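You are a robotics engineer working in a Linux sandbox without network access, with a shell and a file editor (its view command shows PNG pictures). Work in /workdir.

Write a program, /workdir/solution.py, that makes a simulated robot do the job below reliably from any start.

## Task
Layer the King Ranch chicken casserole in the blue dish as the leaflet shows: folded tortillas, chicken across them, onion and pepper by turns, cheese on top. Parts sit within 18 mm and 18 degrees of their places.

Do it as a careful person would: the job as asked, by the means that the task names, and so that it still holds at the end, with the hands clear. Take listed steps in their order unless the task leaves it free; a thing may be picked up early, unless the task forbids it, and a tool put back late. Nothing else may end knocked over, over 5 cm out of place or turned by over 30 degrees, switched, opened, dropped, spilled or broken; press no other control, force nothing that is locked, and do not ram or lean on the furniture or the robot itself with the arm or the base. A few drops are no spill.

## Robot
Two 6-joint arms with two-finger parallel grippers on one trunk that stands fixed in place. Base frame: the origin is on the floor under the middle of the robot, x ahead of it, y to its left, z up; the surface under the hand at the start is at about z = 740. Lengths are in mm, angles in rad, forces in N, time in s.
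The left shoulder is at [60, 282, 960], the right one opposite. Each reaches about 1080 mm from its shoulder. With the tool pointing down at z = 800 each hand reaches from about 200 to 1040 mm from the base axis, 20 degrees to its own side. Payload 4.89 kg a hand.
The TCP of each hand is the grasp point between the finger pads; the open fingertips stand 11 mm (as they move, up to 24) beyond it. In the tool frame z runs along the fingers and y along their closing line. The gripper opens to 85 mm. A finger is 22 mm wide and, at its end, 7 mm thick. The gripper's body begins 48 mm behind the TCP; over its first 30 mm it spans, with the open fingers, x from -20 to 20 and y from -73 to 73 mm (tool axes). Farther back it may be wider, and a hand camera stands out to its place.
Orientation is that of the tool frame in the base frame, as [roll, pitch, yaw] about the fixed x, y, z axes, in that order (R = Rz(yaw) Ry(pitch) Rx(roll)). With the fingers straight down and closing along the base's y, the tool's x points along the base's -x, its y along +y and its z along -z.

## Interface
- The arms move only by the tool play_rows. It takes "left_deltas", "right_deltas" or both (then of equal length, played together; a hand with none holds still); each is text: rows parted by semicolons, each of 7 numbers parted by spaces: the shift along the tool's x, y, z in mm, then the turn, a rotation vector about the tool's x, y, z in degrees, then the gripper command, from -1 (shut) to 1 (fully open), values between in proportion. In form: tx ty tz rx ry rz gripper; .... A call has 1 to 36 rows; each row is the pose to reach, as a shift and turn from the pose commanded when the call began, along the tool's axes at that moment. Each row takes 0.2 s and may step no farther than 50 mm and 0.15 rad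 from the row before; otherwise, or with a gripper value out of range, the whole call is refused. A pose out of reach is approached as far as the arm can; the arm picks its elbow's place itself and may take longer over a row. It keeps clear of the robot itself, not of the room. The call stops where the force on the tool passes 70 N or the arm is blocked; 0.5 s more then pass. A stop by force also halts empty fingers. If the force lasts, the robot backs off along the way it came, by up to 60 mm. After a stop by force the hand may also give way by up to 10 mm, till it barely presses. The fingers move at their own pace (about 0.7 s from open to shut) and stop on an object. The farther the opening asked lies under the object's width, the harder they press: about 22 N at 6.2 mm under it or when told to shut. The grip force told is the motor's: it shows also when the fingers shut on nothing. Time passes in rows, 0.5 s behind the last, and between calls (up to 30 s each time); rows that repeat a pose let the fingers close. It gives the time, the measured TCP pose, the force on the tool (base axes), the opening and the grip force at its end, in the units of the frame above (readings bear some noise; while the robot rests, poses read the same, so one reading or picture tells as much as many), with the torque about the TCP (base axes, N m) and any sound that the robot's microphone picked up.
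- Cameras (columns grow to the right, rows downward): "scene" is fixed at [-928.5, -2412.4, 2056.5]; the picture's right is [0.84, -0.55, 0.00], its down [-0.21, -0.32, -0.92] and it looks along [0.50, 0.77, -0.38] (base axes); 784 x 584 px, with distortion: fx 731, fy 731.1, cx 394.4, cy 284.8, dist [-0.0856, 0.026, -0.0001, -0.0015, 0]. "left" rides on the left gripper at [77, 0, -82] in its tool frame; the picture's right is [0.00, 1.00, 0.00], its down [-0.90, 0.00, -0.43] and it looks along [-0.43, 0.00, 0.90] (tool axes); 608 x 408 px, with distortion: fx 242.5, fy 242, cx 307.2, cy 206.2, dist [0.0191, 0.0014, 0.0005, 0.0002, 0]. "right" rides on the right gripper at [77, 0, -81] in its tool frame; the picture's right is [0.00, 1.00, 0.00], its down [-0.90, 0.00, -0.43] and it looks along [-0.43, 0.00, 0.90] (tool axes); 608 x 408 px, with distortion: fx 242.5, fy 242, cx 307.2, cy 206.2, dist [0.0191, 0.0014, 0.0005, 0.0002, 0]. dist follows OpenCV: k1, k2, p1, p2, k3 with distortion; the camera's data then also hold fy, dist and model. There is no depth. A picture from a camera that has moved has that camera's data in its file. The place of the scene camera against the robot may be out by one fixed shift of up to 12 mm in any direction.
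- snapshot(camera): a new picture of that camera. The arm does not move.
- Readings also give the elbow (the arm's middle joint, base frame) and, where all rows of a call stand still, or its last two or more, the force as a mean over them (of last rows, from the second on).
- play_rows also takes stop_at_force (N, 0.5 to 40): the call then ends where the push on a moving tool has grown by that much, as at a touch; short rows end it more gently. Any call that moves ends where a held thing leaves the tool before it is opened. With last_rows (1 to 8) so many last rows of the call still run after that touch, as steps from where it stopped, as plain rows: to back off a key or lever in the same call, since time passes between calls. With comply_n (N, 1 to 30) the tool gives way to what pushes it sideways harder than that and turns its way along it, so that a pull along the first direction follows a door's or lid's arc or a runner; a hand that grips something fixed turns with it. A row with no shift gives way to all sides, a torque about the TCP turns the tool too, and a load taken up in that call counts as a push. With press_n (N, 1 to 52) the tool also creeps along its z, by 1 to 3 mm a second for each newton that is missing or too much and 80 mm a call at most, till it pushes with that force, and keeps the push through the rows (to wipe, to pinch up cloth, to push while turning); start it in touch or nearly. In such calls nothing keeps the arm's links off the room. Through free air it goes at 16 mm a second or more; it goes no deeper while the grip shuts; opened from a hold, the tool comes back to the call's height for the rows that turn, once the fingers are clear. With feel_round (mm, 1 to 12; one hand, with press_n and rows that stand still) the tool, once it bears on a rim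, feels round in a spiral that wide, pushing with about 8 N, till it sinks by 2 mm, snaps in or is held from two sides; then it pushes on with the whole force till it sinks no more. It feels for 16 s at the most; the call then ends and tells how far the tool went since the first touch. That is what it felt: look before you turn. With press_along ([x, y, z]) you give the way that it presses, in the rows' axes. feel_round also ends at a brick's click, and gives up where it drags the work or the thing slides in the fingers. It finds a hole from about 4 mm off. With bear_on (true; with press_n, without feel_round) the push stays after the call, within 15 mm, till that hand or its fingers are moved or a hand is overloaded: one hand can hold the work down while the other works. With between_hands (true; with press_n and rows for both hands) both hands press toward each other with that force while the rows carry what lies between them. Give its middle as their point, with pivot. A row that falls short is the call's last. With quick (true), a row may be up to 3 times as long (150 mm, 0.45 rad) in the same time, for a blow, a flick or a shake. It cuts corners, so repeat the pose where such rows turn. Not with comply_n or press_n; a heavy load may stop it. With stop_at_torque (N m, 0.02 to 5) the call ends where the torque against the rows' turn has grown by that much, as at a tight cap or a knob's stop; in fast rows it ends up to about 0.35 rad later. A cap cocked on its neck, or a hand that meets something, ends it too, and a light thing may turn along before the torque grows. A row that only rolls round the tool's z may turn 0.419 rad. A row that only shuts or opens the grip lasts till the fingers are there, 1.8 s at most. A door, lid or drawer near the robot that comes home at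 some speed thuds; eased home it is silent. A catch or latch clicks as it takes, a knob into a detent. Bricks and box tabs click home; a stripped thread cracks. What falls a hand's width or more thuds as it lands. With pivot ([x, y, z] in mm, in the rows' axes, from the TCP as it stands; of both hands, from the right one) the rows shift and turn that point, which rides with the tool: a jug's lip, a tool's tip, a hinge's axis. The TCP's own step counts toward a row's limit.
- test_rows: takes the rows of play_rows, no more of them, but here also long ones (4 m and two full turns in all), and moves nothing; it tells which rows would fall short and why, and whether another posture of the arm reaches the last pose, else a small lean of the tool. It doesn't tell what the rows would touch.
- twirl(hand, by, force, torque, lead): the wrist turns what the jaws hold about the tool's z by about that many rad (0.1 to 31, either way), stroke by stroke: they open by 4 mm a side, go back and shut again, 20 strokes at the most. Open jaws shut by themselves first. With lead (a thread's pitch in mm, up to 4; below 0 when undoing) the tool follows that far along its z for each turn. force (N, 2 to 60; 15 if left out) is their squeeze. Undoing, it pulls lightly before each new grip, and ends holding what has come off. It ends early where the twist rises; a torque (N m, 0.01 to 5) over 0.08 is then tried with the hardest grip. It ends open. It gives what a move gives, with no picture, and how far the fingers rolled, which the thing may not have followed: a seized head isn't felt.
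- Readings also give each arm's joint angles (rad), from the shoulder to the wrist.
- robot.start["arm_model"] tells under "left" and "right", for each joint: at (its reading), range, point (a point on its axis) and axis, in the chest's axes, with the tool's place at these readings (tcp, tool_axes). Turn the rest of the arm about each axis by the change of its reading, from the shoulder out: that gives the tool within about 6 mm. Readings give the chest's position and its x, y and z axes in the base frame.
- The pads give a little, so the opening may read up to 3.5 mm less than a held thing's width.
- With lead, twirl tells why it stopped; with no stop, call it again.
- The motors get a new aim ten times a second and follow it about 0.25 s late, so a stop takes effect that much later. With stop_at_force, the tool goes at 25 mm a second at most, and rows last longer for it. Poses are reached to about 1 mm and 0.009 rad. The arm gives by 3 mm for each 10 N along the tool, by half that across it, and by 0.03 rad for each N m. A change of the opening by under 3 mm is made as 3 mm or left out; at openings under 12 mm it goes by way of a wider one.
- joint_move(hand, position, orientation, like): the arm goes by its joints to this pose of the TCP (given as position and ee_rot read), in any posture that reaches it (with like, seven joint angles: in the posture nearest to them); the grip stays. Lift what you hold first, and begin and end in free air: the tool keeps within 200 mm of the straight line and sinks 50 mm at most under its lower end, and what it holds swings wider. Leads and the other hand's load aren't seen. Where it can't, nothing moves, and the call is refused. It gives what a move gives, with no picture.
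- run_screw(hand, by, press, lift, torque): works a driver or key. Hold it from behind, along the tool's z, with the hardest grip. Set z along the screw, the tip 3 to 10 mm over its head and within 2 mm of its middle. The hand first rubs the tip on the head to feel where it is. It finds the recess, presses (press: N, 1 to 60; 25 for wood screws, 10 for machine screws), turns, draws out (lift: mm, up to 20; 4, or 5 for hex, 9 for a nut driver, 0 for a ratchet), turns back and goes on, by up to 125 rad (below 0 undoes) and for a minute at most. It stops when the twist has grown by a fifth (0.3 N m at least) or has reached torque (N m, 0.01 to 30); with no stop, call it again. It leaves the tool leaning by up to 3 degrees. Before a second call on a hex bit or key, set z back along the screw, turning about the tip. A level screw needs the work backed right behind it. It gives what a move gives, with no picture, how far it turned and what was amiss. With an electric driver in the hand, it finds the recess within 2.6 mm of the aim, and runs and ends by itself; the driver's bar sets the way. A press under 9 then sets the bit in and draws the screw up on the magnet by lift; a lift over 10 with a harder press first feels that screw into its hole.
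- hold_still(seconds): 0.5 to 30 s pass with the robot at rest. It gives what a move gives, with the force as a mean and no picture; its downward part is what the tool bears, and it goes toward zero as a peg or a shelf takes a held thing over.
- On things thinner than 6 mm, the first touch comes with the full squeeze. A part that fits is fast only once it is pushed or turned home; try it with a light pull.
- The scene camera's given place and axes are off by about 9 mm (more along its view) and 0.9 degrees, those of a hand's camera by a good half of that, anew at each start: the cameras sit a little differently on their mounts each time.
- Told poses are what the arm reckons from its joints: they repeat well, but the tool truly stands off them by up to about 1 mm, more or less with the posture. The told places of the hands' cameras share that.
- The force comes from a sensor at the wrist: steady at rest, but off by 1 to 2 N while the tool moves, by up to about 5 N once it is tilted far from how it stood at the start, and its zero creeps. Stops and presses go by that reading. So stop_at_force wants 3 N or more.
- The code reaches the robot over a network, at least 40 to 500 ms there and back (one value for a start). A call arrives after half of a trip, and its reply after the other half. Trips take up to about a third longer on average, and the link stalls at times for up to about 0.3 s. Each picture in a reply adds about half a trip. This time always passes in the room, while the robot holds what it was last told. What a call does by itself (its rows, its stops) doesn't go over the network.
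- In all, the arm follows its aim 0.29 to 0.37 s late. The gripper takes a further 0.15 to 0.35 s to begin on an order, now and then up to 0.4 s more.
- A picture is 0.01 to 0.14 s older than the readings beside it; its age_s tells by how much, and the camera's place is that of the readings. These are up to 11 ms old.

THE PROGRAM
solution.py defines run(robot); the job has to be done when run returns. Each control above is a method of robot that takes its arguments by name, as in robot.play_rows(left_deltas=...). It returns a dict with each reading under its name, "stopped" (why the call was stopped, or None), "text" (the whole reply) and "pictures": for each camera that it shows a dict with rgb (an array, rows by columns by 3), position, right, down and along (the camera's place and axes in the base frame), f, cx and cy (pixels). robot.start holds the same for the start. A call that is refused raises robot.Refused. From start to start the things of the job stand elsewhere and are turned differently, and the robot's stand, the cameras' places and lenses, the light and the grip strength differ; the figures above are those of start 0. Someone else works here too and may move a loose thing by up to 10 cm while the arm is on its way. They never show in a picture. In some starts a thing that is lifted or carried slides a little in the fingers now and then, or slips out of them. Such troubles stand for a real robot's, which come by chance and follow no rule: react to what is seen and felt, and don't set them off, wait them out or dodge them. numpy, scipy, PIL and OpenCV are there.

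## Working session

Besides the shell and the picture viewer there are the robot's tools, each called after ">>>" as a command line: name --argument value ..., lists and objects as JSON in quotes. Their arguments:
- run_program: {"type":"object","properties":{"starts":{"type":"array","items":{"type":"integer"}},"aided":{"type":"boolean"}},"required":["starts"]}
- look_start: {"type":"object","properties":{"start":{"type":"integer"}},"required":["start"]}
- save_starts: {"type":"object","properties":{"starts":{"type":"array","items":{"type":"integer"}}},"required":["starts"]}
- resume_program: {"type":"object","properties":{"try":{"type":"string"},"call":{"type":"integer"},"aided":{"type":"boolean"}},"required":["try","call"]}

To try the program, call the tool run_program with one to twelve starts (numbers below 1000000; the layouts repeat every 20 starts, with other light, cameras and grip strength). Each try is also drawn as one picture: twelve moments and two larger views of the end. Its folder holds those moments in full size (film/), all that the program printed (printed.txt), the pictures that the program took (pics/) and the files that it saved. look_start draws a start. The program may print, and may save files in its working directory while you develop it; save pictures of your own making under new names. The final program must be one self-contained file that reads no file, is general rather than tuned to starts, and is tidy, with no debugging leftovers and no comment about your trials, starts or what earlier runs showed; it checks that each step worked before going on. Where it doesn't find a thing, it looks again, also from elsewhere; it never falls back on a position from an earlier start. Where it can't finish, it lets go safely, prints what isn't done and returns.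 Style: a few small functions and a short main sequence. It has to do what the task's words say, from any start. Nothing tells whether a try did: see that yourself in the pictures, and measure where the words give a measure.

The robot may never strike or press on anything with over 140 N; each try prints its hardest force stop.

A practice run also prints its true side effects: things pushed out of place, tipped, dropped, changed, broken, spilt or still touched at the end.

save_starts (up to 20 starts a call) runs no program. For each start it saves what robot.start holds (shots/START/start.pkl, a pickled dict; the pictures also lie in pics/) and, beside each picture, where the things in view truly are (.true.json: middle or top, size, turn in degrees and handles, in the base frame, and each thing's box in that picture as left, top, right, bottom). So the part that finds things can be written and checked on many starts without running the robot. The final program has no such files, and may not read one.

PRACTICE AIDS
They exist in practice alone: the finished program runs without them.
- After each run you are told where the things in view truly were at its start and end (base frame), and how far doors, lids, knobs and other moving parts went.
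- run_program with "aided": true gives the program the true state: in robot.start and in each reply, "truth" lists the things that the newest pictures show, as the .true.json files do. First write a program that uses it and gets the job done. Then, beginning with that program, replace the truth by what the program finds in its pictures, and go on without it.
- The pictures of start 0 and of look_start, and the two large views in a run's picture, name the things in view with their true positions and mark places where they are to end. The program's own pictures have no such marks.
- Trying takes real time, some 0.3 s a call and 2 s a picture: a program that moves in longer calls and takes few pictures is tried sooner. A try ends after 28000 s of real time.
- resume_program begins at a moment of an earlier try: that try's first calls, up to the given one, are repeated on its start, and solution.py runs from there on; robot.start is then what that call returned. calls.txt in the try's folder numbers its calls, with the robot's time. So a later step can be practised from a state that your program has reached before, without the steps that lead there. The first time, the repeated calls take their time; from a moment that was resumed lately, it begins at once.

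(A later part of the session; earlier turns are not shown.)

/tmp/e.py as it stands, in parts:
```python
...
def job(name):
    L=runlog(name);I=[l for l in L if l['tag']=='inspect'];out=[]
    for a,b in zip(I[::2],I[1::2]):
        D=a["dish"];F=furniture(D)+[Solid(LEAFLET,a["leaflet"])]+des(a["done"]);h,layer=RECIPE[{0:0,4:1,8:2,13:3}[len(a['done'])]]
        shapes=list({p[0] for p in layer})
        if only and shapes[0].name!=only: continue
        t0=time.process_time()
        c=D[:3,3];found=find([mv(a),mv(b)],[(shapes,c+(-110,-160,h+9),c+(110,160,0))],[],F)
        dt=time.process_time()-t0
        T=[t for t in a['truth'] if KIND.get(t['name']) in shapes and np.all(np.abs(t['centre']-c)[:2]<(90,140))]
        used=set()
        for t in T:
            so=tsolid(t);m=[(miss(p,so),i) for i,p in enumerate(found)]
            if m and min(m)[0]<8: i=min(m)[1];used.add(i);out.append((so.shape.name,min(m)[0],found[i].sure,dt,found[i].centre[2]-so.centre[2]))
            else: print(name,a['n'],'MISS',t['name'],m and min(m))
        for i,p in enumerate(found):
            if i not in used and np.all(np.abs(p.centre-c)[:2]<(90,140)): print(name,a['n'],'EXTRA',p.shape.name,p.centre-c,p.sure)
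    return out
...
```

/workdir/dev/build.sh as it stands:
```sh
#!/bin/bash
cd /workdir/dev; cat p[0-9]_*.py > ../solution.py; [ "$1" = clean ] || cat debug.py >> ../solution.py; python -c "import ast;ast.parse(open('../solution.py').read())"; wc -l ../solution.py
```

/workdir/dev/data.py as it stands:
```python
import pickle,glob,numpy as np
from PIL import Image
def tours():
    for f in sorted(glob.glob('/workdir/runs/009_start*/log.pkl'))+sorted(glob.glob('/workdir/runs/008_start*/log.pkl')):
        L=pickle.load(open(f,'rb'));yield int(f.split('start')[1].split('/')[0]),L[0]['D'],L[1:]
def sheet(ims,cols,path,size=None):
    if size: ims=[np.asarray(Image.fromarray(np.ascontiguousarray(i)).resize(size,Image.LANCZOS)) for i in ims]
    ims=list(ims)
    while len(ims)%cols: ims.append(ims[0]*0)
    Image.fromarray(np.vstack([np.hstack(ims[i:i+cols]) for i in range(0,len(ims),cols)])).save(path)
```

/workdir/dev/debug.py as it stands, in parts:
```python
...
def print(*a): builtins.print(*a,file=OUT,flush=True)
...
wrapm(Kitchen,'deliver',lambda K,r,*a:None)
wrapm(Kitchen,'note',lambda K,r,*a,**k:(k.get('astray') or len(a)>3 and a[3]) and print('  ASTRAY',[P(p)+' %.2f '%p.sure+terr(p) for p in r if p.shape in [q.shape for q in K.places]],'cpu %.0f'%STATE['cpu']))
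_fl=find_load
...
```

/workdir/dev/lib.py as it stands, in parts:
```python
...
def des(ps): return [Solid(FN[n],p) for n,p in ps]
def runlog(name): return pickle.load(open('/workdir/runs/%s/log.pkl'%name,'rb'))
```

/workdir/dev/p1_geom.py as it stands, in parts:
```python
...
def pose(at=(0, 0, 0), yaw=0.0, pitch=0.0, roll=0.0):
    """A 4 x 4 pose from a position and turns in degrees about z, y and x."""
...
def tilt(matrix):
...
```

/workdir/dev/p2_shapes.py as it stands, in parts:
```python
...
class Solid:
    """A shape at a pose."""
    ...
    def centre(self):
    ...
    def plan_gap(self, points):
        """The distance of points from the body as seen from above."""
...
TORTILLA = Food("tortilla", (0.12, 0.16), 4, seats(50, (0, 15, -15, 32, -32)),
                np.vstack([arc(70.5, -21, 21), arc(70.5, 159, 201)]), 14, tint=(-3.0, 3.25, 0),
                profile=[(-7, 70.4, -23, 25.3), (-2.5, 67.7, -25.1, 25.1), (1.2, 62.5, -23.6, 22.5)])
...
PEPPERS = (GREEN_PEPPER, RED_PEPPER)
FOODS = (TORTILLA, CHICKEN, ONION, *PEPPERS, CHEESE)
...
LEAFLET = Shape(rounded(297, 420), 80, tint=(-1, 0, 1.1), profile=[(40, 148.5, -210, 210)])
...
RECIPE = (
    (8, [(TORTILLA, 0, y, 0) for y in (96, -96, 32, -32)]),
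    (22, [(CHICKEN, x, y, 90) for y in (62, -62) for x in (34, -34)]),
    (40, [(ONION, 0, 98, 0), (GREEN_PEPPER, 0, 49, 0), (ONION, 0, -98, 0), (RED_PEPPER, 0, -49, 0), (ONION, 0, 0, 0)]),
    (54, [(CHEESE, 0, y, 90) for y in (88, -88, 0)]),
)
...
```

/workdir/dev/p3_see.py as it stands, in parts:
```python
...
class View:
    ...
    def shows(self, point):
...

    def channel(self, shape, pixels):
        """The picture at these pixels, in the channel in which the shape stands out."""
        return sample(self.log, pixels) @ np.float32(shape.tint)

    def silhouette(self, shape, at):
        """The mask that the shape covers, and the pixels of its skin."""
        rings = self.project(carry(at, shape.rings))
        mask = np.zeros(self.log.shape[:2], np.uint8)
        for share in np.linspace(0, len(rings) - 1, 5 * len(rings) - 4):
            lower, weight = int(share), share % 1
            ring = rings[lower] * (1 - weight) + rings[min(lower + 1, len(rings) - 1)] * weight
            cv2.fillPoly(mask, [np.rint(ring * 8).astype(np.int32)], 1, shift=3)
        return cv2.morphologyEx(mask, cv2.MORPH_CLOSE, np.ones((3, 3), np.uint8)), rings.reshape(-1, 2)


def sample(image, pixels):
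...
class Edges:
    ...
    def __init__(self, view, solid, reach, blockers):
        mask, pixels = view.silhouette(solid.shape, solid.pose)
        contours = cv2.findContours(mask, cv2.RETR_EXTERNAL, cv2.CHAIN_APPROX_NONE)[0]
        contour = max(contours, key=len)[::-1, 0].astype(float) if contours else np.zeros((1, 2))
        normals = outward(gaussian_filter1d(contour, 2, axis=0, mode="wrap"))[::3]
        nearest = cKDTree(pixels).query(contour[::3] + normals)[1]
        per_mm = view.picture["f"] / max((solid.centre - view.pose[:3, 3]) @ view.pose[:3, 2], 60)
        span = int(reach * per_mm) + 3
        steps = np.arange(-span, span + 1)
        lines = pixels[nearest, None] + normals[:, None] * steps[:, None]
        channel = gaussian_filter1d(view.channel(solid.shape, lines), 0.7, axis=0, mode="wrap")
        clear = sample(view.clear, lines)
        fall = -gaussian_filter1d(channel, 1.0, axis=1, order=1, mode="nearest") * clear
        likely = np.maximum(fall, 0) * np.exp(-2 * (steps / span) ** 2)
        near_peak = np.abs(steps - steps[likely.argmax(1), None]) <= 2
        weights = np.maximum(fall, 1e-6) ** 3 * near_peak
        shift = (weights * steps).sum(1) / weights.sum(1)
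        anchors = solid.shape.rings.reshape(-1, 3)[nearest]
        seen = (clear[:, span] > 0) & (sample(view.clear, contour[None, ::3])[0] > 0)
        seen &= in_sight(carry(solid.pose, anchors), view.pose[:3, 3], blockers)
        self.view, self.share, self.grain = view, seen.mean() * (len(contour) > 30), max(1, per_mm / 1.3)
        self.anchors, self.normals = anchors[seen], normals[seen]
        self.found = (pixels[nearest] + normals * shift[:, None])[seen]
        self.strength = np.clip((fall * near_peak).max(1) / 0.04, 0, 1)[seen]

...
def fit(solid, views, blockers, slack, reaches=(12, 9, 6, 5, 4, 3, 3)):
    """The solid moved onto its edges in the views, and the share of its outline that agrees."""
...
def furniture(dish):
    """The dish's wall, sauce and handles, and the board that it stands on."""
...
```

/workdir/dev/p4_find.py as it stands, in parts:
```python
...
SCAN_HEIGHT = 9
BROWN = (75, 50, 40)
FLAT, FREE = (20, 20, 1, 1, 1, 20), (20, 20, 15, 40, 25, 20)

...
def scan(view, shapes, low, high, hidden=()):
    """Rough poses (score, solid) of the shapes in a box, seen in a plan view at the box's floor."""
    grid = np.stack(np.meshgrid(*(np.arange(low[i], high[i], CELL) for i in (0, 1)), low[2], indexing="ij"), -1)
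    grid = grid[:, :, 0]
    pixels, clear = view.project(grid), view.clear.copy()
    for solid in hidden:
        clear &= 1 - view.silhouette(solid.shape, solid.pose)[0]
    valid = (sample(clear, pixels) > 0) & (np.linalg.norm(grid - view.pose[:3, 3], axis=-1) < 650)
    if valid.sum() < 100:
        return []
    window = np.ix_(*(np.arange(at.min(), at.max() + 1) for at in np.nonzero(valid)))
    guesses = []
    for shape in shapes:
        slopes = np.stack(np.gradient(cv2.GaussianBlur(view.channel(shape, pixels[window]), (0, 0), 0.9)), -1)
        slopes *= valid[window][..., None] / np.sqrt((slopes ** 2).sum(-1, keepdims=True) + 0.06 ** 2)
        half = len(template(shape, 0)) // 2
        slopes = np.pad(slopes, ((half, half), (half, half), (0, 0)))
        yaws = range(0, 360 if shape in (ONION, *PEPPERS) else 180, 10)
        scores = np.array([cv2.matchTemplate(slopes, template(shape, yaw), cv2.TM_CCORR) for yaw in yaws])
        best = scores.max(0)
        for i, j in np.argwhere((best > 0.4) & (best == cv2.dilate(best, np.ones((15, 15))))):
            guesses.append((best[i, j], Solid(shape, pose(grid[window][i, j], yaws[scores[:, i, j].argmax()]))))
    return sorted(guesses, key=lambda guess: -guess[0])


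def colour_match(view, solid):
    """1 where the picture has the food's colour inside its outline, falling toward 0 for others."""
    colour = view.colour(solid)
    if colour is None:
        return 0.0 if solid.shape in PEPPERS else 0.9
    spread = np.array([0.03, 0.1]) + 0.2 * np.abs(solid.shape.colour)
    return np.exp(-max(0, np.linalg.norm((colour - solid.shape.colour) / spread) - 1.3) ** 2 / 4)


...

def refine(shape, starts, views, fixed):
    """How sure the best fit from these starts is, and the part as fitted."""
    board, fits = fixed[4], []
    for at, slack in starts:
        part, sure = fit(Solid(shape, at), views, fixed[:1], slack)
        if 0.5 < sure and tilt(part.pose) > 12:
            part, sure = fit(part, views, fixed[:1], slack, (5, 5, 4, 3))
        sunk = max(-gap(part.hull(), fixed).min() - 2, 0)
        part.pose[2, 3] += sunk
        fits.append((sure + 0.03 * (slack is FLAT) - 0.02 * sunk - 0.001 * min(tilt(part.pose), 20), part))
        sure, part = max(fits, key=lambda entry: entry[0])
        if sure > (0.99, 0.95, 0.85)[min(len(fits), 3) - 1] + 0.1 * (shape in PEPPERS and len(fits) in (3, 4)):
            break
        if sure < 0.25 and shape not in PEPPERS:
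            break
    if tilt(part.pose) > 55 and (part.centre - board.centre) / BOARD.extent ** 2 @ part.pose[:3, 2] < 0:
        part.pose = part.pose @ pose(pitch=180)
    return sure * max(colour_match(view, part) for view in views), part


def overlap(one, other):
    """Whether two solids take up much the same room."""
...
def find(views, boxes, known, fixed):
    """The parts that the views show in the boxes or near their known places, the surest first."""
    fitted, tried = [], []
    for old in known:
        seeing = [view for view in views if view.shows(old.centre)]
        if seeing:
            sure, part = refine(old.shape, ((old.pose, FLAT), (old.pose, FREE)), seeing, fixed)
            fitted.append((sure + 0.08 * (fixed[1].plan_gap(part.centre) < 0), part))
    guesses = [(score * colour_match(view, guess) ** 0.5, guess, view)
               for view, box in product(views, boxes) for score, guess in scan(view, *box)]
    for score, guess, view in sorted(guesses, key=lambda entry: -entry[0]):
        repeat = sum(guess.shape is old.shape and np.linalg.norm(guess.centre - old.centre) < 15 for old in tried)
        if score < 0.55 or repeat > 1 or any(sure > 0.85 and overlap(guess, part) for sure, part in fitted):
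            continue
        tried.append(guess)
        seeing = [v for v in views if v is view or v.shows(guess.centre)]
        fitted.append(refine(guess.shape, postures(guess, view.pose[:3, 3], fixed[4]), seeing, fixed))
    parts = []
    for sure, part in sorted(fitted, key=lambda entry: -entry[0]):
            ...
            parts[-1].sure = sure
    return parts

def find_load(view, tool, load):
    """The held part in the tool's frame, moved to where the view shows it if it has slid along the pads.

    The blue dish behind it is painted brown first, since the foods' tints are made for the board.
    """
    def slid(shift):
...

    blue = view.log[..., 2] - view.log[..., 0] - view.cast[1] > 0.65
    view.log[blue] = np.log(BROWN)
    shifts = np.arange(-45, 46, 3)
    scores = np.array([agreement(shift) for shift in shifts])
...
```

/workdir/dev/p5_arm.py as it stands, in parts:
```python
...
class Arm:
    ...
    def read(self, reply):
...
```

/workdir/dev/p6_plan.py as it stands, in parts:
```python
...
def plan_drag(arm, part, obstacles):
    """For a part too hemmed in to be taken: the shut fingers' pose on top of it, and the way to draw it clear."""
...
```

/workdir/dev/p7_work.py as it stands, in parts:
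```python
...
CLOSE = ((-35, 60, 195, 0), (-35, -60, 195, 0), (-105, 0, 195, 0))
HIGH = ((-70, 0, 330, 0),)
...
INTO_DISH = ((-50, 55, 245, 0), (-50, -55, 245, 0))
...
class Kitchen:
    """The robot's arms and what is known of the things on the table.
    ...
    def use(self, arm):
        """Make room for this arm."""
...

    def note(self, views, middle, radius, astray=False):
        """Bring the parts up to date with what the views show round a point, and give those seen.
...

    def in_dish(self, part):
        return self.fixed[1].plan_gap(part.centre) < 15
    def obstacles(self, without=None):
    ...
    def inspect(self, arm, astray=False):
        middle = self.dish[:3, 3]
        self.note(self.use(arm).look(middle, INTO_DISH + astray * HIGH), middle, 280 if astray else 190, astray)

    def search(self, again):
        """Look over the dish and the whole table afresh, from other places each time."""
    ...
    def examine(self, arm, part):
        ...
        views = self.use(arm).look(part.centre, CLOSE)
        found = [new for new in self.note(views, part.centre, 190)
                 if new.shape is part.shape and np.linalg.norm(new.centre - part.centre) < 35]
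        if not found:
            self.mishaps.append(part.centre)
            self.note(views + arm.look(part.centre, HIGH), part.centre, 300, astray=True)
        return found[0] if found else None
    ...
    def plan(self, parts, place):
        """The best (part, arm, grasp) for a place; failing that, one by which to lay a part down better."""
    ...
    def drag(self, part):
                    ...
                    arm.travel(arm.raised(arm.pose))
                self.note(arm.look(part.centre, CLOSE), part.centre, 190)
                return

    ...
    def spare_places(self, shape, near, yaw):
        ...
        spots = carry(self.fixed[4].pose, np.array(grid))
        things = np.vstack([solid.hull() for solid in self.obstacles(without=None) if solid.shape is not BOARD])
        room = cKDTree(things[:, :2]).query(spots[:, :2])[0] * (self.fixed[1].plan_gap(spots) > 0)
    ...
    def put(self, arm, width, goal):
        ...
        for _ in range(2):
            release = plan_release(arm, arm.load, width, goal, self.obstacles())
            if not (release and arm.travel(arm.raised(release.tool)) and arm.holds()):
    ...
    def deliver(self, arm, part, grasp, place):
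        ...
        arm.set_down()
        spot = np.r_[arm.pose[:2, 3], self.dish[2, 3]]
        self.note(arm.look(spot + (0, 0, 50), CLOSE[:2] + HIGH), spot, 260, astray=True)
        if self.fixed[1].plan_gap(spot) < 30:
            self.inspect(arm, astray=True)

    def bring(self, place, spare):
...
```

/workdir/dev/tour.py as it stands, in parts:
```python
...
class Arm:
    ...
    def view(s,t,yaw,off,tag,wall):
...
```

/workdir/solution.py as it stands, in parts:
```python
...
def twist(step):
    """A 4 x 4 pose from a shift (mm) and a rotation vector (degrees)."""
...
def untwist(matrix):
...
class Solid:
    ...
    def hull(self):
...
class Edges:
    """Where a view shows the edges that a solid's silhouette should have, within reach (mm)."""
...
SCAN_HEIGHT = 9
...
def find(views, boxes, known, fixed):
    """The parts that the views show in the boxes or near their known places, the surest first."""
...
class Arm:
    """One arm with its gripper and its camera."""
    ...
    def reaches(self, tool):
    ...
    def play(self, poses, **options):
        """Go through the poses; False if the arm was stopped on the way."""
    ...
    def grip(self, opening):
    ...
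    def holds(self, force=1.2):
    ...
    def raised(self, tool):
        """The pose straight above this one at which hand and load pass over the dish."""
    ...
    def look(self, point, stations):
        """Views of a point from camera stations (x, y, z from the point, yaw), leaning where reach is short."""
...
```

View /tmp/a.png

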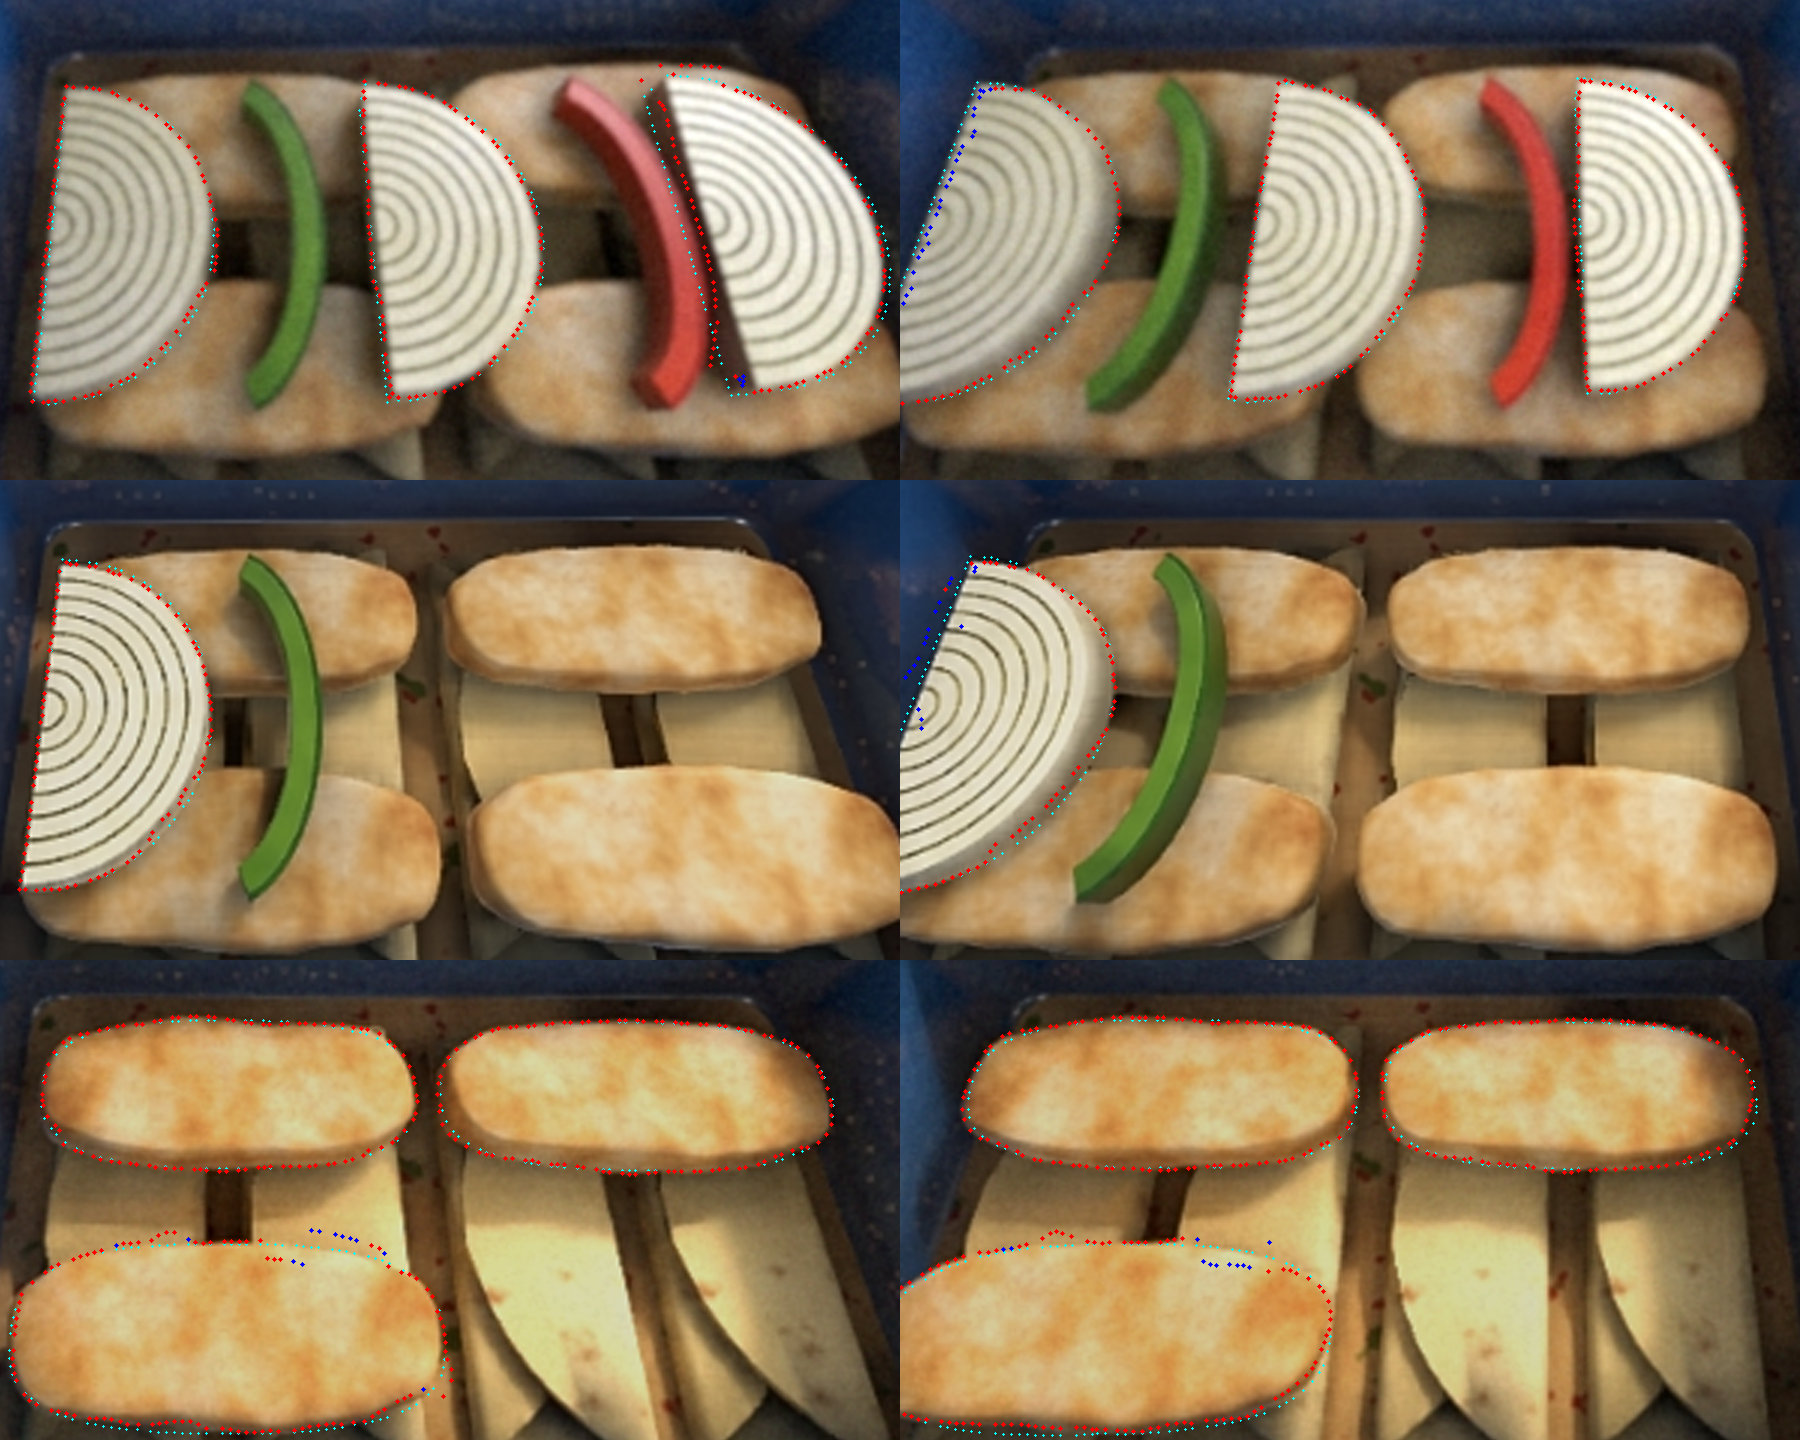

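```bash
cd /workdir/dev; python - <<'E'
s=open('p3_see.py').read()
a=s.index('    def channel(self');b=s.index('    def silhouette(self')
s=s[:a]+'''    def channel(self, shape, pixels):
        """The pixels in the shape's tint, and what to take off them so that a food stands out from the blue dish."""
        logs = sample(self.log, pixels)
        blue = np.maximum(logs[..., 2] - logs[..., 0] - np.float32(self.cast[1] + 0.65), 0)
        return logs @ np.float32(shape.tint), 5 * blue * (shape in FOODS)

'''+s[b:]
s=s.replace('''        channel = gaussian_filter1d(view.channel(solid.shape, lines), 0.7, axis=0, mode="wrap")
''','''        channel, blue = view.channel(solid.shape, lines)
        channel = gaussian_filter1d(channel - blue * (blue[:, span + 3, None] > 0), 0.7, axis=0, mode="wrap")
''')
open('p3_see.py','w').write(s)
s=open('p4_find.py').read()
s=s.replace("        slopes = np.stack(np.gradient(cv2.GaussianBlur(view.channel(shape, pixels[window]), (0, 0), 0.9)), -1)\n","        plan = cv2.GaussianBlur(np.subtract(*view.channel(shape, pixels[window])), (0, 0), 0.9)\n        slopes = np.stack(np.gradient(plan), -1)\n")
s=s.replace('''    blue = view.log[..., 2] - view.log[..., 0] - view.cast[1] > 0.65
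    view.log[blue] = np.log(BROWN)
''','').replace("BROWN = (75, 50, 40)\n","")
s=s.replace('''along the pads.

    The blue dish behind it is painted brown first, since the foods' tints are made for the board.
    """''','''along the pads."""''')
s=s.replace("def refine(shape, starts, views, fixed):","def refine(shape, starts, views, fixed, neighbours=()):")
s=s.replace("    board, fits = fixed[4], []\n","    board, blockers, fits = fixed[4], [fixed[0], *neighbours], []\n")
s=s.replace("fit(Solid(shape, at), views, fixed[:1], slack)","fit(Solid(shape, at), views, blockers, slack)").replace("fit(part, views, fixed[:1], slack, (5","fit(part, views, blockers, slack, (5")
s=s.replace('''            sure, part = refine(old.shape, ((old.pose, FLAT), (old.pose, FREE)), seeing, fixed)
            fitted.append((sure + 0.08 * (fixed[1].plan_gap(part.centre) < 0), part))
''','''            neighbours = [other for other in known if other is not old]
            sure, part = refine(old.shape, ((old.pose, FLAT), (old.pose, FREE)), seeing, fixed, neighbours)
            fitted.append((sure + 0.1 * (fixed[1].plan_gap(part.centre) < 0), part))
''')
s=s.replace("return 0.0 if solid.shape in PEPPERS else 0.9","return 0.0 if solid.shape in PEPPERS else 0.95")
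open('p4_find.py','w').write(s)
E
export OMP_NUM_THREADS=1; python /tmp/f.py | grep -E "^(tort|chi|oni|che)|pepper 0" | cut -c1-90;  python /tmp/e.py | tail -14
```

```text
tortilla 0 59 updated 0 err mm/deg of updated: mean 0 max 0
tortilla 1 59 updated 45 err mm/deg of updated: mean [1.7 1.6] max [6.5 2.7]
tortilla 2 59 updated 50 err mm/deg of updated: mean [0.8 0. ] max [6.4 0. ]
chicken 0 56 updated 0 err mm/deg of updated: mean 0 max 0
chicken 1 56 updated 52 err mm/deg of updated: mean [1.8 1.7] max [9.7 2.9]
chicken 2 56 updated 56 err mm/deg of updated: mean [1.8 0. ] max [6.7 0. ]
onion 0 40 updated 0 err mm/deg of updated: mean 0 max 0
onion 1 40 updated 40 err mm/deg of updated: mean [1.8 1.6] max [4.6 3. ]
onion 2 40 updated 40 err mm/deg of updated: mean [1.5 0. ] max [4.1 0. ]
green pepper 0 21 updated 0 err mm/deg of updated: mean 0 max 0
red pepper 0 14 updated 0 err mm/deg of updated: mean 0 max 0
cheese 0 39 updated 0 err mm/deg of updated: mean 0 max 0
cheese 1 39 updated 39 err mm/deg of updated: mean [1.7 1.4] max [3.2 3. ]
cheese 2 39 updated 39 err mm/deg of updated: mean [1.6 0. ] max [6.1 0. ]
011_start8 273 EXTRA onion [  1.4 -90.7  47.8] 0.7534785177621466
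011_start8 294 MISS half onion slice (np.float64(86.64737763602685), 1)
011_start1 290 MISS half onion slice (np.float64(180.37651387999566), 0)
011_start12 294 MISS half onion slice (np.float64(18.787759969419035), 4)
011_start12 294 EXTRA onion [  1.2 -90.2  50.8] 0.7952462761191441
011_start3 289 MISS half onion slice (np.float64(22.206053899722964), 3)
011_start3 289 EXTRA onion [  0.5 -90.6  51.4] 0.7309865135411817
011_start4 196 MISS chicken piece (np.float64(70.12100026582146), 1)
tortilla 143 miss mean 1.5 max 6.8 sure min 0.83 p10 0.88 cpu 0.9 dz -0.1
chicken 139 miss mean 1.2 max 2.6 sure min 0.73 p10 0.88 cpu 2.0 dz -0.0
onion 112 miss mean 1.8 max 5.6 sure min 0.75 p10 0.80 cpu 2.5 dz -0.6
green pepper 52 miss mean 2.3 max 4.1 sure min 0.81 p10 0.86 cpu 2.4 dz -1.0
red pepper 26 miss mean 1.9 max 4.3 sure min 0.84 p10 0.85 cpu 2.8 dz -0.6
cheese 78 miss mean 2.2 max 5.4 sure min 0.80 p10 0.83 cpu 0.7 dz -0.2
```

```bash
cd /workdir/dev; python - <<'E'
s=open('p4_find.py').read()
a=s.index('    for old in known:');b=s.index('    guesses = [(score * colour_match')
s=s[:a]+'''    for old in known:
        seeing = [view for view in views if view.shows(old.centre)]
        laid = fixed[1].plan_gap(old.centre) < 0 and tilt(old.pose) < 4
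        if seeing:
            starts = [(old.pose, slack) for slack in ((FLAT,) if laid else (FLAT, FREE))]
            sure, part = refine(old.shape, starts, seeing, fixed, [other for other in known if other is not old])
            fitted.append((sure + 0.1 * laid, part))
'''+s[b:]
open('p4_find.py','w').write(s)
E
sed -i 's/c+(110,160,0))\],\[\],F)/c+(110,160,0))],[p for p in des(a["parts"]) if F[1].plan_gap(p.centre)<0],F)/' /tmp/e.py; export OMP_NUM_THREADS=1; python /tmp/e.py | tail -14
cat > /tmp/g.py <<'E'
import sys;sys.path.insert(0,'/workdir/dev')
from lib import *
import time
class R: start={'chest position':[0,0,960],**{s+k:v for s in('left','right') for k,v in (('_position',np.zeros(3)),('_ee_rot',np.zeros(3)),('_gripper_width',85),('_gripper_force',0))}}
def kit(l):
    K=Kitchen(R);K.dish=l['dish'];K.fixed=furniture(K.dish)+[Solid(LEAFLET,l['leaflet'])]+des(l['done']);K.parts=des(l['parts']);K.arms[1].wall=K.dish[1,3]+630
    h,layer=RECIPE[{0:0,4:1,8:2,13:3}[len(l['done'])]];K.places=[Solid(shape,K.dish@pose((x,y,h+shape.height/2),yaw)) for shape,x,y,yaw in layer];return K
if __name__=='__main__':
    L=runlog('011_start9');l=L[-3];K=kit(l);h=[p for p in K.parts if p.centre[0]>880 and p.centre[1]>200][0]
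    for dz in (0,1.5,2.5):
      for roll in (0,2):
        p=Solid(TORTILLA,pose((0,0,dz))@h.pose@pose(roll=roll*np.sign(h.pose[2,1])));K.parts=[q for q in K.parts if not overlap(p,q)]+[p];t0=time.time();r=K.plan([p],K.places[3])
        print(p.centre,tilt(p.pose),r and (r[2].cost,r[2].opening,tilt(r[2].tool),r[2].goal is None,r[2].held.centre),time.time()-t0)
    t0=time.time();print(plan_drag(K.arms[1],p,K.obstacles(p)),time.time()-t0)
E
python /tmp/g.py
```

```text
011_start14 274 MISS half onion slice (np.float64(8.608667411793697), 3)
011_start14 274 EXTRA onion [  2.9 -86.7  46.7] 0.752370803353672
tortilla 146 miss mean 1.4 max 2.7 sure min 0.87 p10 0.98 cpu 0.7 dz -0.2
chicken 140 miss mean 1.2 max 2.6 sure min 0.80 p10 0.98 cpu 1.7 dz -0.0
onion 117 miss mean 1.8 max 5.6 sure min 0.75 p10 0.90 cpu 2.0 dz -0.5
green pepper 52 miss mean 1.8 max 2.7 sure min 0.87 p10 0.92 cpu 1.9 dz -0.7
red pepper 26 miss mean 1.6 max 2.5 sure min 0.93 p10 0.95 cpu 2.2 dz -0.6
cheese 78 miss mean 1.7 max 3.7 sure min 0.88 p10 0.92 cpu 0.3 dz -0.4
[898.3 320.4 754. ] 18.18155447755761 (np.float64(8.61092828126058), 64, np.float64(10.18213802100969), False, array([-0. ,  0. , 18.6])) 0.39501047134399414
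[898.3 320.4 754. ] 20.181479498601213 (np.float64(8.030915298407937), 64, np.float64(12.181921640132293), False, array([-0. ,  0. , 17.6])) 0.188795804977417
[898.3 320.4 755.5] 18.18155447755761 (np.float64(7.21092828126058), 64, np.float64(10.18213802100969), False, array([-0. ,  0. , 16.6])) 0.23137259483337402
[898.3 320.4 755.5] 20.181479498601213 (np.float64(7.330915298407937), 64, np.float64(12.181921640132293), False, array([-0. ,  0. , 16.6])) 0.1761341094970703
[898.3 320.4 756.5] 18.18155447755761 (np.float64(7.21092828126058), 64, np.float64(10.18213802100969), False, array([-0. ,  0. , 16.6])) 0.23409628868103027
[898.3 320.4 756.5] 20.181479498601213 (np.float64(7.330915298407937), 64, np.float64(12.181921640132293), False, array([-0. ,  0. , 16.6])) 0.2089681625366211
(array([[  0. ,  -1. ,   0. , 898.3],
       [ -1. ,  -0. ,   0. , 320.4],
       [  0. ,   0. ,  -1. , 787.7],
       [  0. ,   0. ,   0. ,   1. ]]), array([ 0., 25.,  0.])) 0.2858238220214844
```

```bash
cd /workdir/dev; python - <<'E'
s=open('p7_work.py').read()
a=s.index('    def note(self');b=s.index('    def in_dish(self')
s=s[:a]+'''    def note(self, views, middle, radius, inside=False, astray=False):
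        """Bring the parts round a point, inside the dish or outside it, up to date; gives those seen.

        astray also looks for parts that lie on others, on the dish's rim or on its handles.
        """
        def box(shapes, extent, floor, hidden=()):
            low = np.maximum(middle[:2] - radius, self.dish[:2, 3] - extent)
            high = np.minimum(middle[:2] + radius, self.dish[:2, 3] + extent)
            return shapes, np.r_[low, floor + SCAN_HEIGHT], high, hidden

        def gone(old):
            missed = old in known and any(Edges(view, old, 3, self.fixed[:1] + found).share > 0.8 for view in views)
            return missed or any(overlap(old, part) and (old in known or not self.in_dish(old)) for part in found)

        at_hand = [food for food in FOODS if food in [place.shape for place in self.places]]
        to_come = [food for food in FOODS if food not in [solid.shape for solid in self.fixed]]
        if inside:
            boxes = [box(at_hand, (115, 165), self.places[0].hull()[:, 2].min())]
        else:
            boxes = [box(to_come, (400, 620), self.dish[2, 3], [self.fixed[0], self.fixed[5]])]
        boxes += astray * [box(at_hand, (220, 270), self.dish[2, 3] + height) for height in (35, 70)]
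        known = [old for old in self.parts
                 if self.in_dish(old) == inside and np.all(np.abs(old.centre - middle) < radius - 50)]
        found = [part for part in find(views, boxes, known, self.fixed) if self.in_dish(part) == inside]
        self.parts = [old for old in self.parts if not gone(old)] + found
        return found

'''+s[b:]
s=s.replace('''        middle = self.dish[:3, 3]
        self.note(self.use(arm).look(middle, INTO_DISH + astray * HIGH), middle, 280 if astray else 190, astray)
''','''        """See how the layer at hand lies in the dish."""
        middle = self.dish[:3, 3]
        views = self.use(arm).look(middle, INTO_DISH + astray * HIGH)
        self.note(views, middle, 280, inside=True, astray=astray)
        if astray:
            self.note(views, middle, 280, astray=True)
''')
s=s.replace("self.note(views, part.centre, 190)\n                 if new","self.note(views, part.centre, 190, self.in_dish(part))\n                 if new")
s=s.replace("self.note(views + arm.look(part.centre, HIGH), part.centre, 300, astray=True)","self.look_round(arm, part.centre)")
s=s.replace("                self.note(arm.look(part.centre, CLOSE), part.centre, 190)\n","                self.look_round(arm, part.centre)\n")
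s=s.replace('''        spot = np.r_[arm.pose[:2, 3], self.dish[2, 3]]
        self.note(arm.look(spot + (0, 0, 50), CLOSE[:2] + HIGH), spot, 260, astray=True)
        if self.fixed[1].plan_gap(spot) < 30:
            self.inspect(arm, astray=True)
''','''        self.look_round(arm, arm.pose[:3, 3])
''')
s=s.replace('''    def search(self, again):''','''    def look_round(self, arm, point):
        """Look for a part that has been moved, dropped or dragged near a point."""
        spot = np.r_[point[:2], self.dish[2, 3]]
        if self.fixed[1].plan_gap(spot) > -30:
            self.note(arm.look(spot + (0, 0, 50), CLOSE[:2] + HIGH), spot, 260, astray=True)
        if self.fixed[1].plan_gap(spot) < 30:
            self.inspect(arm, astray=True)

    def search(self, again):''')
s=s.replace("self.obstacles(without=None)","self.obstacles()")
open('p7_work.py','w').write(s)
s=open('debug.py').read()
s=s.replace("(k.get('astray') or len(a)>3 and a[3]) and print('  ASTRAY',","k.get('astray') and print('  ASTRAY',k.get('inside'),")
open('debug.py','w').write(s)
E
cat > fault.py <<'E'

# ---- fault injection
import random
_travel=Arm.travel
RNG=[None]
def travel(self,goal):
    K=STATE['K']
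    if RNG[0] is None: RNG[0]=random.Random(int(1000*self.pose[0,3]+self.opening*77)+int(K.arms[1].pose[1,3]*100))
    R=RNG[0]
    if self.load and STATE['tag']=='put' and self.holds() and K.fixed[1].plan_gap(goal[:3,3])<0 and K.fixed[1].plan_gap(self.pose[:3,3])>30 and not STATE.get('skip') and R.random()<0.4:
        a,b=self.raised(self.pose),goal
        fs=[f for f in np.linspace(0,1,60) if K.fixed[1].plan_gap(a[:3,3]*(1-f)+b[:3,3]*f)<29.9 or f>0.999]
        f=R.uniform(max(0,fs[0]-0.15),1)
        mid=a@twist(untwist(np.linalg.inv(a)@b)*f)
        if not self.reaches(mid): mid=pose(mid[:3,3]-b[:3,3])@b
        _travel(self,self.raised(mid));ask=self.asked;self.asked=min(85,ask+25);self.play([self.pose]*3);self.grip(ask)
        print('  FAULT dropped at',self.pose[:3,3]-STATE['D']);STATE['skip']=True
        return False
    if self.load and STATE['tag']=='put': STATE['skip']=False
    return _travel(self,goal)
Arm.travel=travel
E
sed -i 's/\[ "$1" = clean \] || cat debug.py >> ..\/solution.py;/[ "$1" = clean ] || cat debug.py >> ..\/solution.py; [ "$1" = fault ] \&\& cat fault.py >> ..\/solution.py;/' build.sh; cat build.sh; ./build.sh
```

```text
#!/bin/bash
cd /workdir/dev; cat p[0-9]_*.py > ../solution.py; [ "$1" = clean ] || cat debug.py >> ../solution.py; [ "$1" = fault ] && cat fault.py >> ../solution.py; python -c "import ast;ast.parse(open('../solution.py').read())"; wc -l ../solution.py
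1203 ../solution.py
```

>>> run_program --starts '[5,9,13,6]' --aided true

```text
start 5: the program ran to its end; ended at 1154 s after 487 calls; force stops 0; side effects: none; picture: runs/012_start5/film.png
truly, at the start (base frame, mm): folded tortilla middle [565.0, 245.0, 761.0], turned -90.0 degrees; folded tortilla middle [565.0, 325.0, 761.0], turned -90.0 degrees; folded tortilla middle [735.0, 245.0, 761.0], turned -90.0 degrees; folded tortilla middle [840.0, 366.0, 757.0], turned -179.0 degrees; chicken piece middle [530.0, -236.0, 763.0], turned -90.0 degrees; chicken piece middle [607.0, -261.0, 763.0], turned -94.0 degrees; chicken piece middle [690.0, -236.0, 763.0], turned -90.0 degrees; chicken piece middle [770.0, -236.0, 763.0], turned -90.0 degrees; half onion slice middle [450.0, -204.0, 754.0], turned 5.0 degrees; half onion slice middle [654.0, -408.0, 756.0], turned -144.0 degrees; half onion slice middle [791.0, -359.0, 761.0], turned 141.0 degrees; green pepper strip middle [509.0, 414.0, 761.0], turned 169.0 degrees; red pepper strip middle [753.0, 340.0, 761.0], turned -40.0 degrees; cheese slice middle [781.0, 150.0, 759.0], turned -4.0 degrees; cheese slice middle [714.0, 33.0, 759.0], turned 96.0 degrees; cheese slice middle [790.0, -47.0, 759.0], turned -73.0 degrees
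truly, at the end (base frame, mm): folded tortilla middle [580.0, 52.0, 769.0], turned -90.0 degrees; folded tortilla middle [581.0, 114.0, 769.0], turned -91.0 degrees; folded tortilla middle [580.0, -73.0, 769.0], turned -90.0 degrees; folded tortilla middle [580.0, -14.0, 769.0], turned -91.0 degrees; chicken piece middle [614.0, 83.0, 785.0], turned -91.0 degrees; chicken piece middle [546.0, -41.0, 785.0], turned -90.0 degrees; chicken piece middle [544.0, 82.0, 785.0], turned -90.0 degrees; chicken piece middle [611.0, -40.0, 785.0], turned 90.0 degrees; half onion slice middle [578.0, 21.0, 801.0], turned -90.0 degrees; half onion slice middle [581.0, -76.0, 801.0], turned -91.0 degrees; half onion slice middle [578.0, 119.0, 801.0], turned -89.0 degrees; green pepper strip middle [580.0, 68.0, 801.0], turned -91.0 degrees; red pepper strip middle [580.0, -31.0, 801.0], turned -90.0 degrees; cheese slice middle [579.0, -66.0, 813.0], turned 90.0 degrees; cheese slice middle [581.0, 20.0, 813.0], turned 90.0 degrees; cheese slice middle [579.0, 107.0, 813.0], turned -90.0 degrees

start 9: the program ran to its end; ended at 345 s after 137 calls; force stops 0; side effects: none; picture: runs/012_start9/film.png
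truly, at the start (base frame, mm): folded tortilla middle [615.0, 195.0, 761.0], turned -90.0 degrees; folded tortilla middle [615.0, 275.0, 761.0], turned -90.0 degrees; folded tortilla middle [818.0, 186.0, 761.0], turned -92.0 degrees; folded tortilla middle [897.0, 321.0, 755.0], turned 0.0 degrees; chicken piece middle [563.0, -257.0, 763.0], turned 160.0 degrees; chicken piece middle [660.0, -286.0, 763.0], turned -90.0 degrees; chicken piece middle [740.0, -286.0, 763.0], turned -90.0 degrees; chicken piece middle [858.0, -279.0, 763.0], turned 111.0 degrees; half onion slice middle [595.0, -447.0, 759.0], turned 29.0 degrees; half onion slice middle [700.0, -426.0, 761.0], turned -21.0 degrees; half onion slice middle [892.0, -431.0, 756.0], turned -18.0 degrees; green pepper strip middle [551.0, 404.0, 752.0], turned -159.0 degrees; red pepper strip middle [778.0, 392.0, 758.0], turned -167.0 degrees; cheese slice middle [771.0, -32.0, 759.0], turned -85.0 degrees; cheese slice middle [769.0, -153.0, 759.0], turned -87.0 degrees; cheese slice middle [835.0, -138.0, 759.0], turned -90.0 degrees
truly, at the end (base frame, mm): folded tortilla middle [615.0, 192.0, 761.0], turned -90.0 degrees; folded tortilla middle [631.0, -123.0, 769.0], turned -91.0 degrees; folded tortilla middle [631.0, 63.0, 769.0], turned -90.0 degrees; folded tortilla middle [1006.0, 308.0, 747.0], turned 0.0 degrees; chicken piece middle [563.0, -257.0, 763.0], turned 160.0 degrees; chicken piece middle [660.0, -286.0, 763.0], turned -90.0 degrees; chicken piece middle [740.0, -286.0, 763.0], turned -90.0 degrees; chicken piece middle [858.0, -279.0, 763.0], turned 111.0 degrees; half onion slice middle [595.0, -447.0, 759.0], turned 29.0 degrees; half onion slice middle [700.0, -426.0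, 761.0], turned -21.0 degrees; half onion slice middle [892.0, -431.0, 756.0], turned -18.0 degrees; green pepper strip middle [551.0, 404.0, 752.0], turned -159.0 degrees; red pepper strip middle [778.0, 392.0, 758.0], turned -167.0 degrees; cheese slice middle [771.0, -32.0, 759.0], turned -85.0 degrees; cheese slice middle [769.0, -153.0, 759.0], turned -87.0 degrees; cheese slice middle [835.0, -138.0, 759.0], turned -90.0 degrees

start 13: the program ran to its end; ended at 1183 s after 477 calls; force stops 0; side effects: none; picture: runs/012_start13/film.png
truly, at the start (base frame, mm): folded tortilla middle [615.0, 245.0, 761.0], turned -90.0 degrees; folded tortilla middle [615.0, 325.0, 761.0], turned -90.0 degrees; folded tortilla middle [785.0, 245.0, 761.0], turned -90.0 degrees; folded tortilla middle [896.0, 371.0, 755.0], turned 0.0 degrees; chicken piece middle [533.0, -207.0, 763.0], turned -13.0 degrees; chicken piece middle [660.0, -236.0, 763.0], turned -90.0 degrees; chicken piece middle [740.0, -236.0, 763.0], turned -90.0 degrees; chicken piece middle [856.0, -237.0, 763.0], turned 176.0 degrees; half onion slice middle [543.0, -398.0, 758.0], turned -121.0 degrees; half onion slice middle [689.0, -399.0, 758.0], turned -157.0 degrees; half onion slice middle [840.0, -327.0, 761.0], turned -40.0 degrees; green pepper strip middle [640.0, 452.0, 752.0], turned 169.0 degrees; red pepper strip middle [745.0, 405.0, 761.0], turned -104.0 degrees; cheese slice middle [804.0, 159.0, 759.0], turned 137.0 degrees; cheese slice middle [792.0, 33.0, 759.0], turned -84.0 degrees; cheese slice middle [823.0, -151.0, 759.0], turned 79.0 degrees
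truly, at the end (base frame, mm): folded tortilla middle [630.0, -11.0, 769.0], turned -89.0 degrees; folded tortilla middle [630.0, 114.0, 769.0], turned -90.0 degrees; folded tortilla middle [629.0, -74.0, 769.0], turned -91.0 degrees; folded tortilla middle [631.0, 53.0, 769.0], turned -91.0 degrees; chicken piece middle [667.0, 81.0, 785.0], turned -89.0 degrees; chicken piece middle [666.0, -42.0, 785.0], turned -91.0 degrees; chicken piece middle [596.0, 82.0, 785.0], turned -90.0 degrees; chicken piece middle [596.0, -41.0, 785.0], turned -90.0 degrees; half onion slice middle [630.0, 20.0, 801.0], turned -90.0 degrees; half onion slice middle [630.0, -77.0, 801.0], turned -90.0 degrees; half onion slice middle [630.0, 117.0, 801.0], turned -90.0 degrees; green pepper strip middle [630.0, 68.0, 801.0], turned -91.0 degrees; red pepper strip middle [630.0, -27.0, 801.0], turned -90.0 degrees; cheese slice middle [630.0, 20.0, 813.0], turned 90.0 degrees; cheese slice middle [629.0, -68.0, 813.0], turned -90.0 degrees; cheese slice middle [630.0, 108.0, 813.0], turned 90.0 degrees

start 6: the program ran to its end; ended at 879 s after 389 calls; force stops 0; side effects: none; picture: runs/012_start6/film.png
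truly, at the start (base frame, mm): folded tortilla middle [565.0, 195.0, 761.0], turned -90.0 degrees; folded tortilla middle [485.0, 273.0, 761.0], turned 83.0 degrees; folded tortilla middle [735.0, 195.0, 761.0], turned -90.0 degrees; folded tortilla middle [735.0, 275.0, 761.0], turned -90.0 degrees; chicken piece middle [506.0, -301.0, 763.0], turned 28.0 degrees; chicken piece middle [610.0, -286.0, 763.0], turned -90.0 degrees; chicken piece middle [690.0, -286.0, 763.0], turned -90.0 degrees; chicken piece middle [788.0, -324.0, 763.0], turned 152.0 degrees; half onion slice middle [466.0, -451.0, 758.0], turned 17.0 degrees; half onion slice middle [650.0, -398.0, 761.0], turned -90.0 degrees; half onion slice middle [832.0, -449.0, 758.0], turned -8.0 degrees; green pepper strip middle [482.0, 368.0, 761.0], turned 110.0 degrees; red pepper strip middle [700.0, 368.0, 761.0], turned 101.0 degrees; cheese slice middle [763.0, 98.0, 759.0], turned 139.0 degrees; cheese slice middle [819.0, -31.0, 759.0], turned -96.0 degrees; cheese slice middle [788.0, -124.0, 759.0], turned 8.0 degrees
truly, at the end (base frame, mm): folded tortilla middle [582.0, -62.0, 769.0], turned -90.0 degrees; folded tortilla middle [580.0, 62.0, 769.0], turned -90.0 degrees; folded tortilla middle [580.0, 2.0, 769.0], turned -90.0 degrees; folded tortilla middle [581.0, -124.0, 769.0], turned -89.0 degrees; chicken piece middle [612.0, 39.0, 785.0], turned 89.0 degrees; chicken piece middle [545.0, 32.0, 785.0], turned 90.0 degrees; chicken piece middle [545.0, -92.0, 785.0], turned -90.0 degrees; chicken piece middle [611.0, -93.0, 785.0], turned 91.0 degrees; half onion slice middle [578.0, -30.0, 801.0], turned -89.0 degrees; half onion slice middle [580.0, 66.0, 801.0], turned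 -90.0 degrees; half onion slice middle [580.0, -121.0, 801.0], turned -90.0 degrees; green pepper strip middle [580.0, 17.0, 801.0], turned -90.0 degrees; red pepper strip middle [580.0, -82.0, 801.0], turned -90.0 degrees; cheese slice middle [579.0, 57.0, 813.0], turned 90.0 degrees; cheese slice middle [579.0, -30.0, 813.0], turned -91.0 degrees; cheese slice middle [579.0, -117.0, 813.0], turned 90.0 degrees
```

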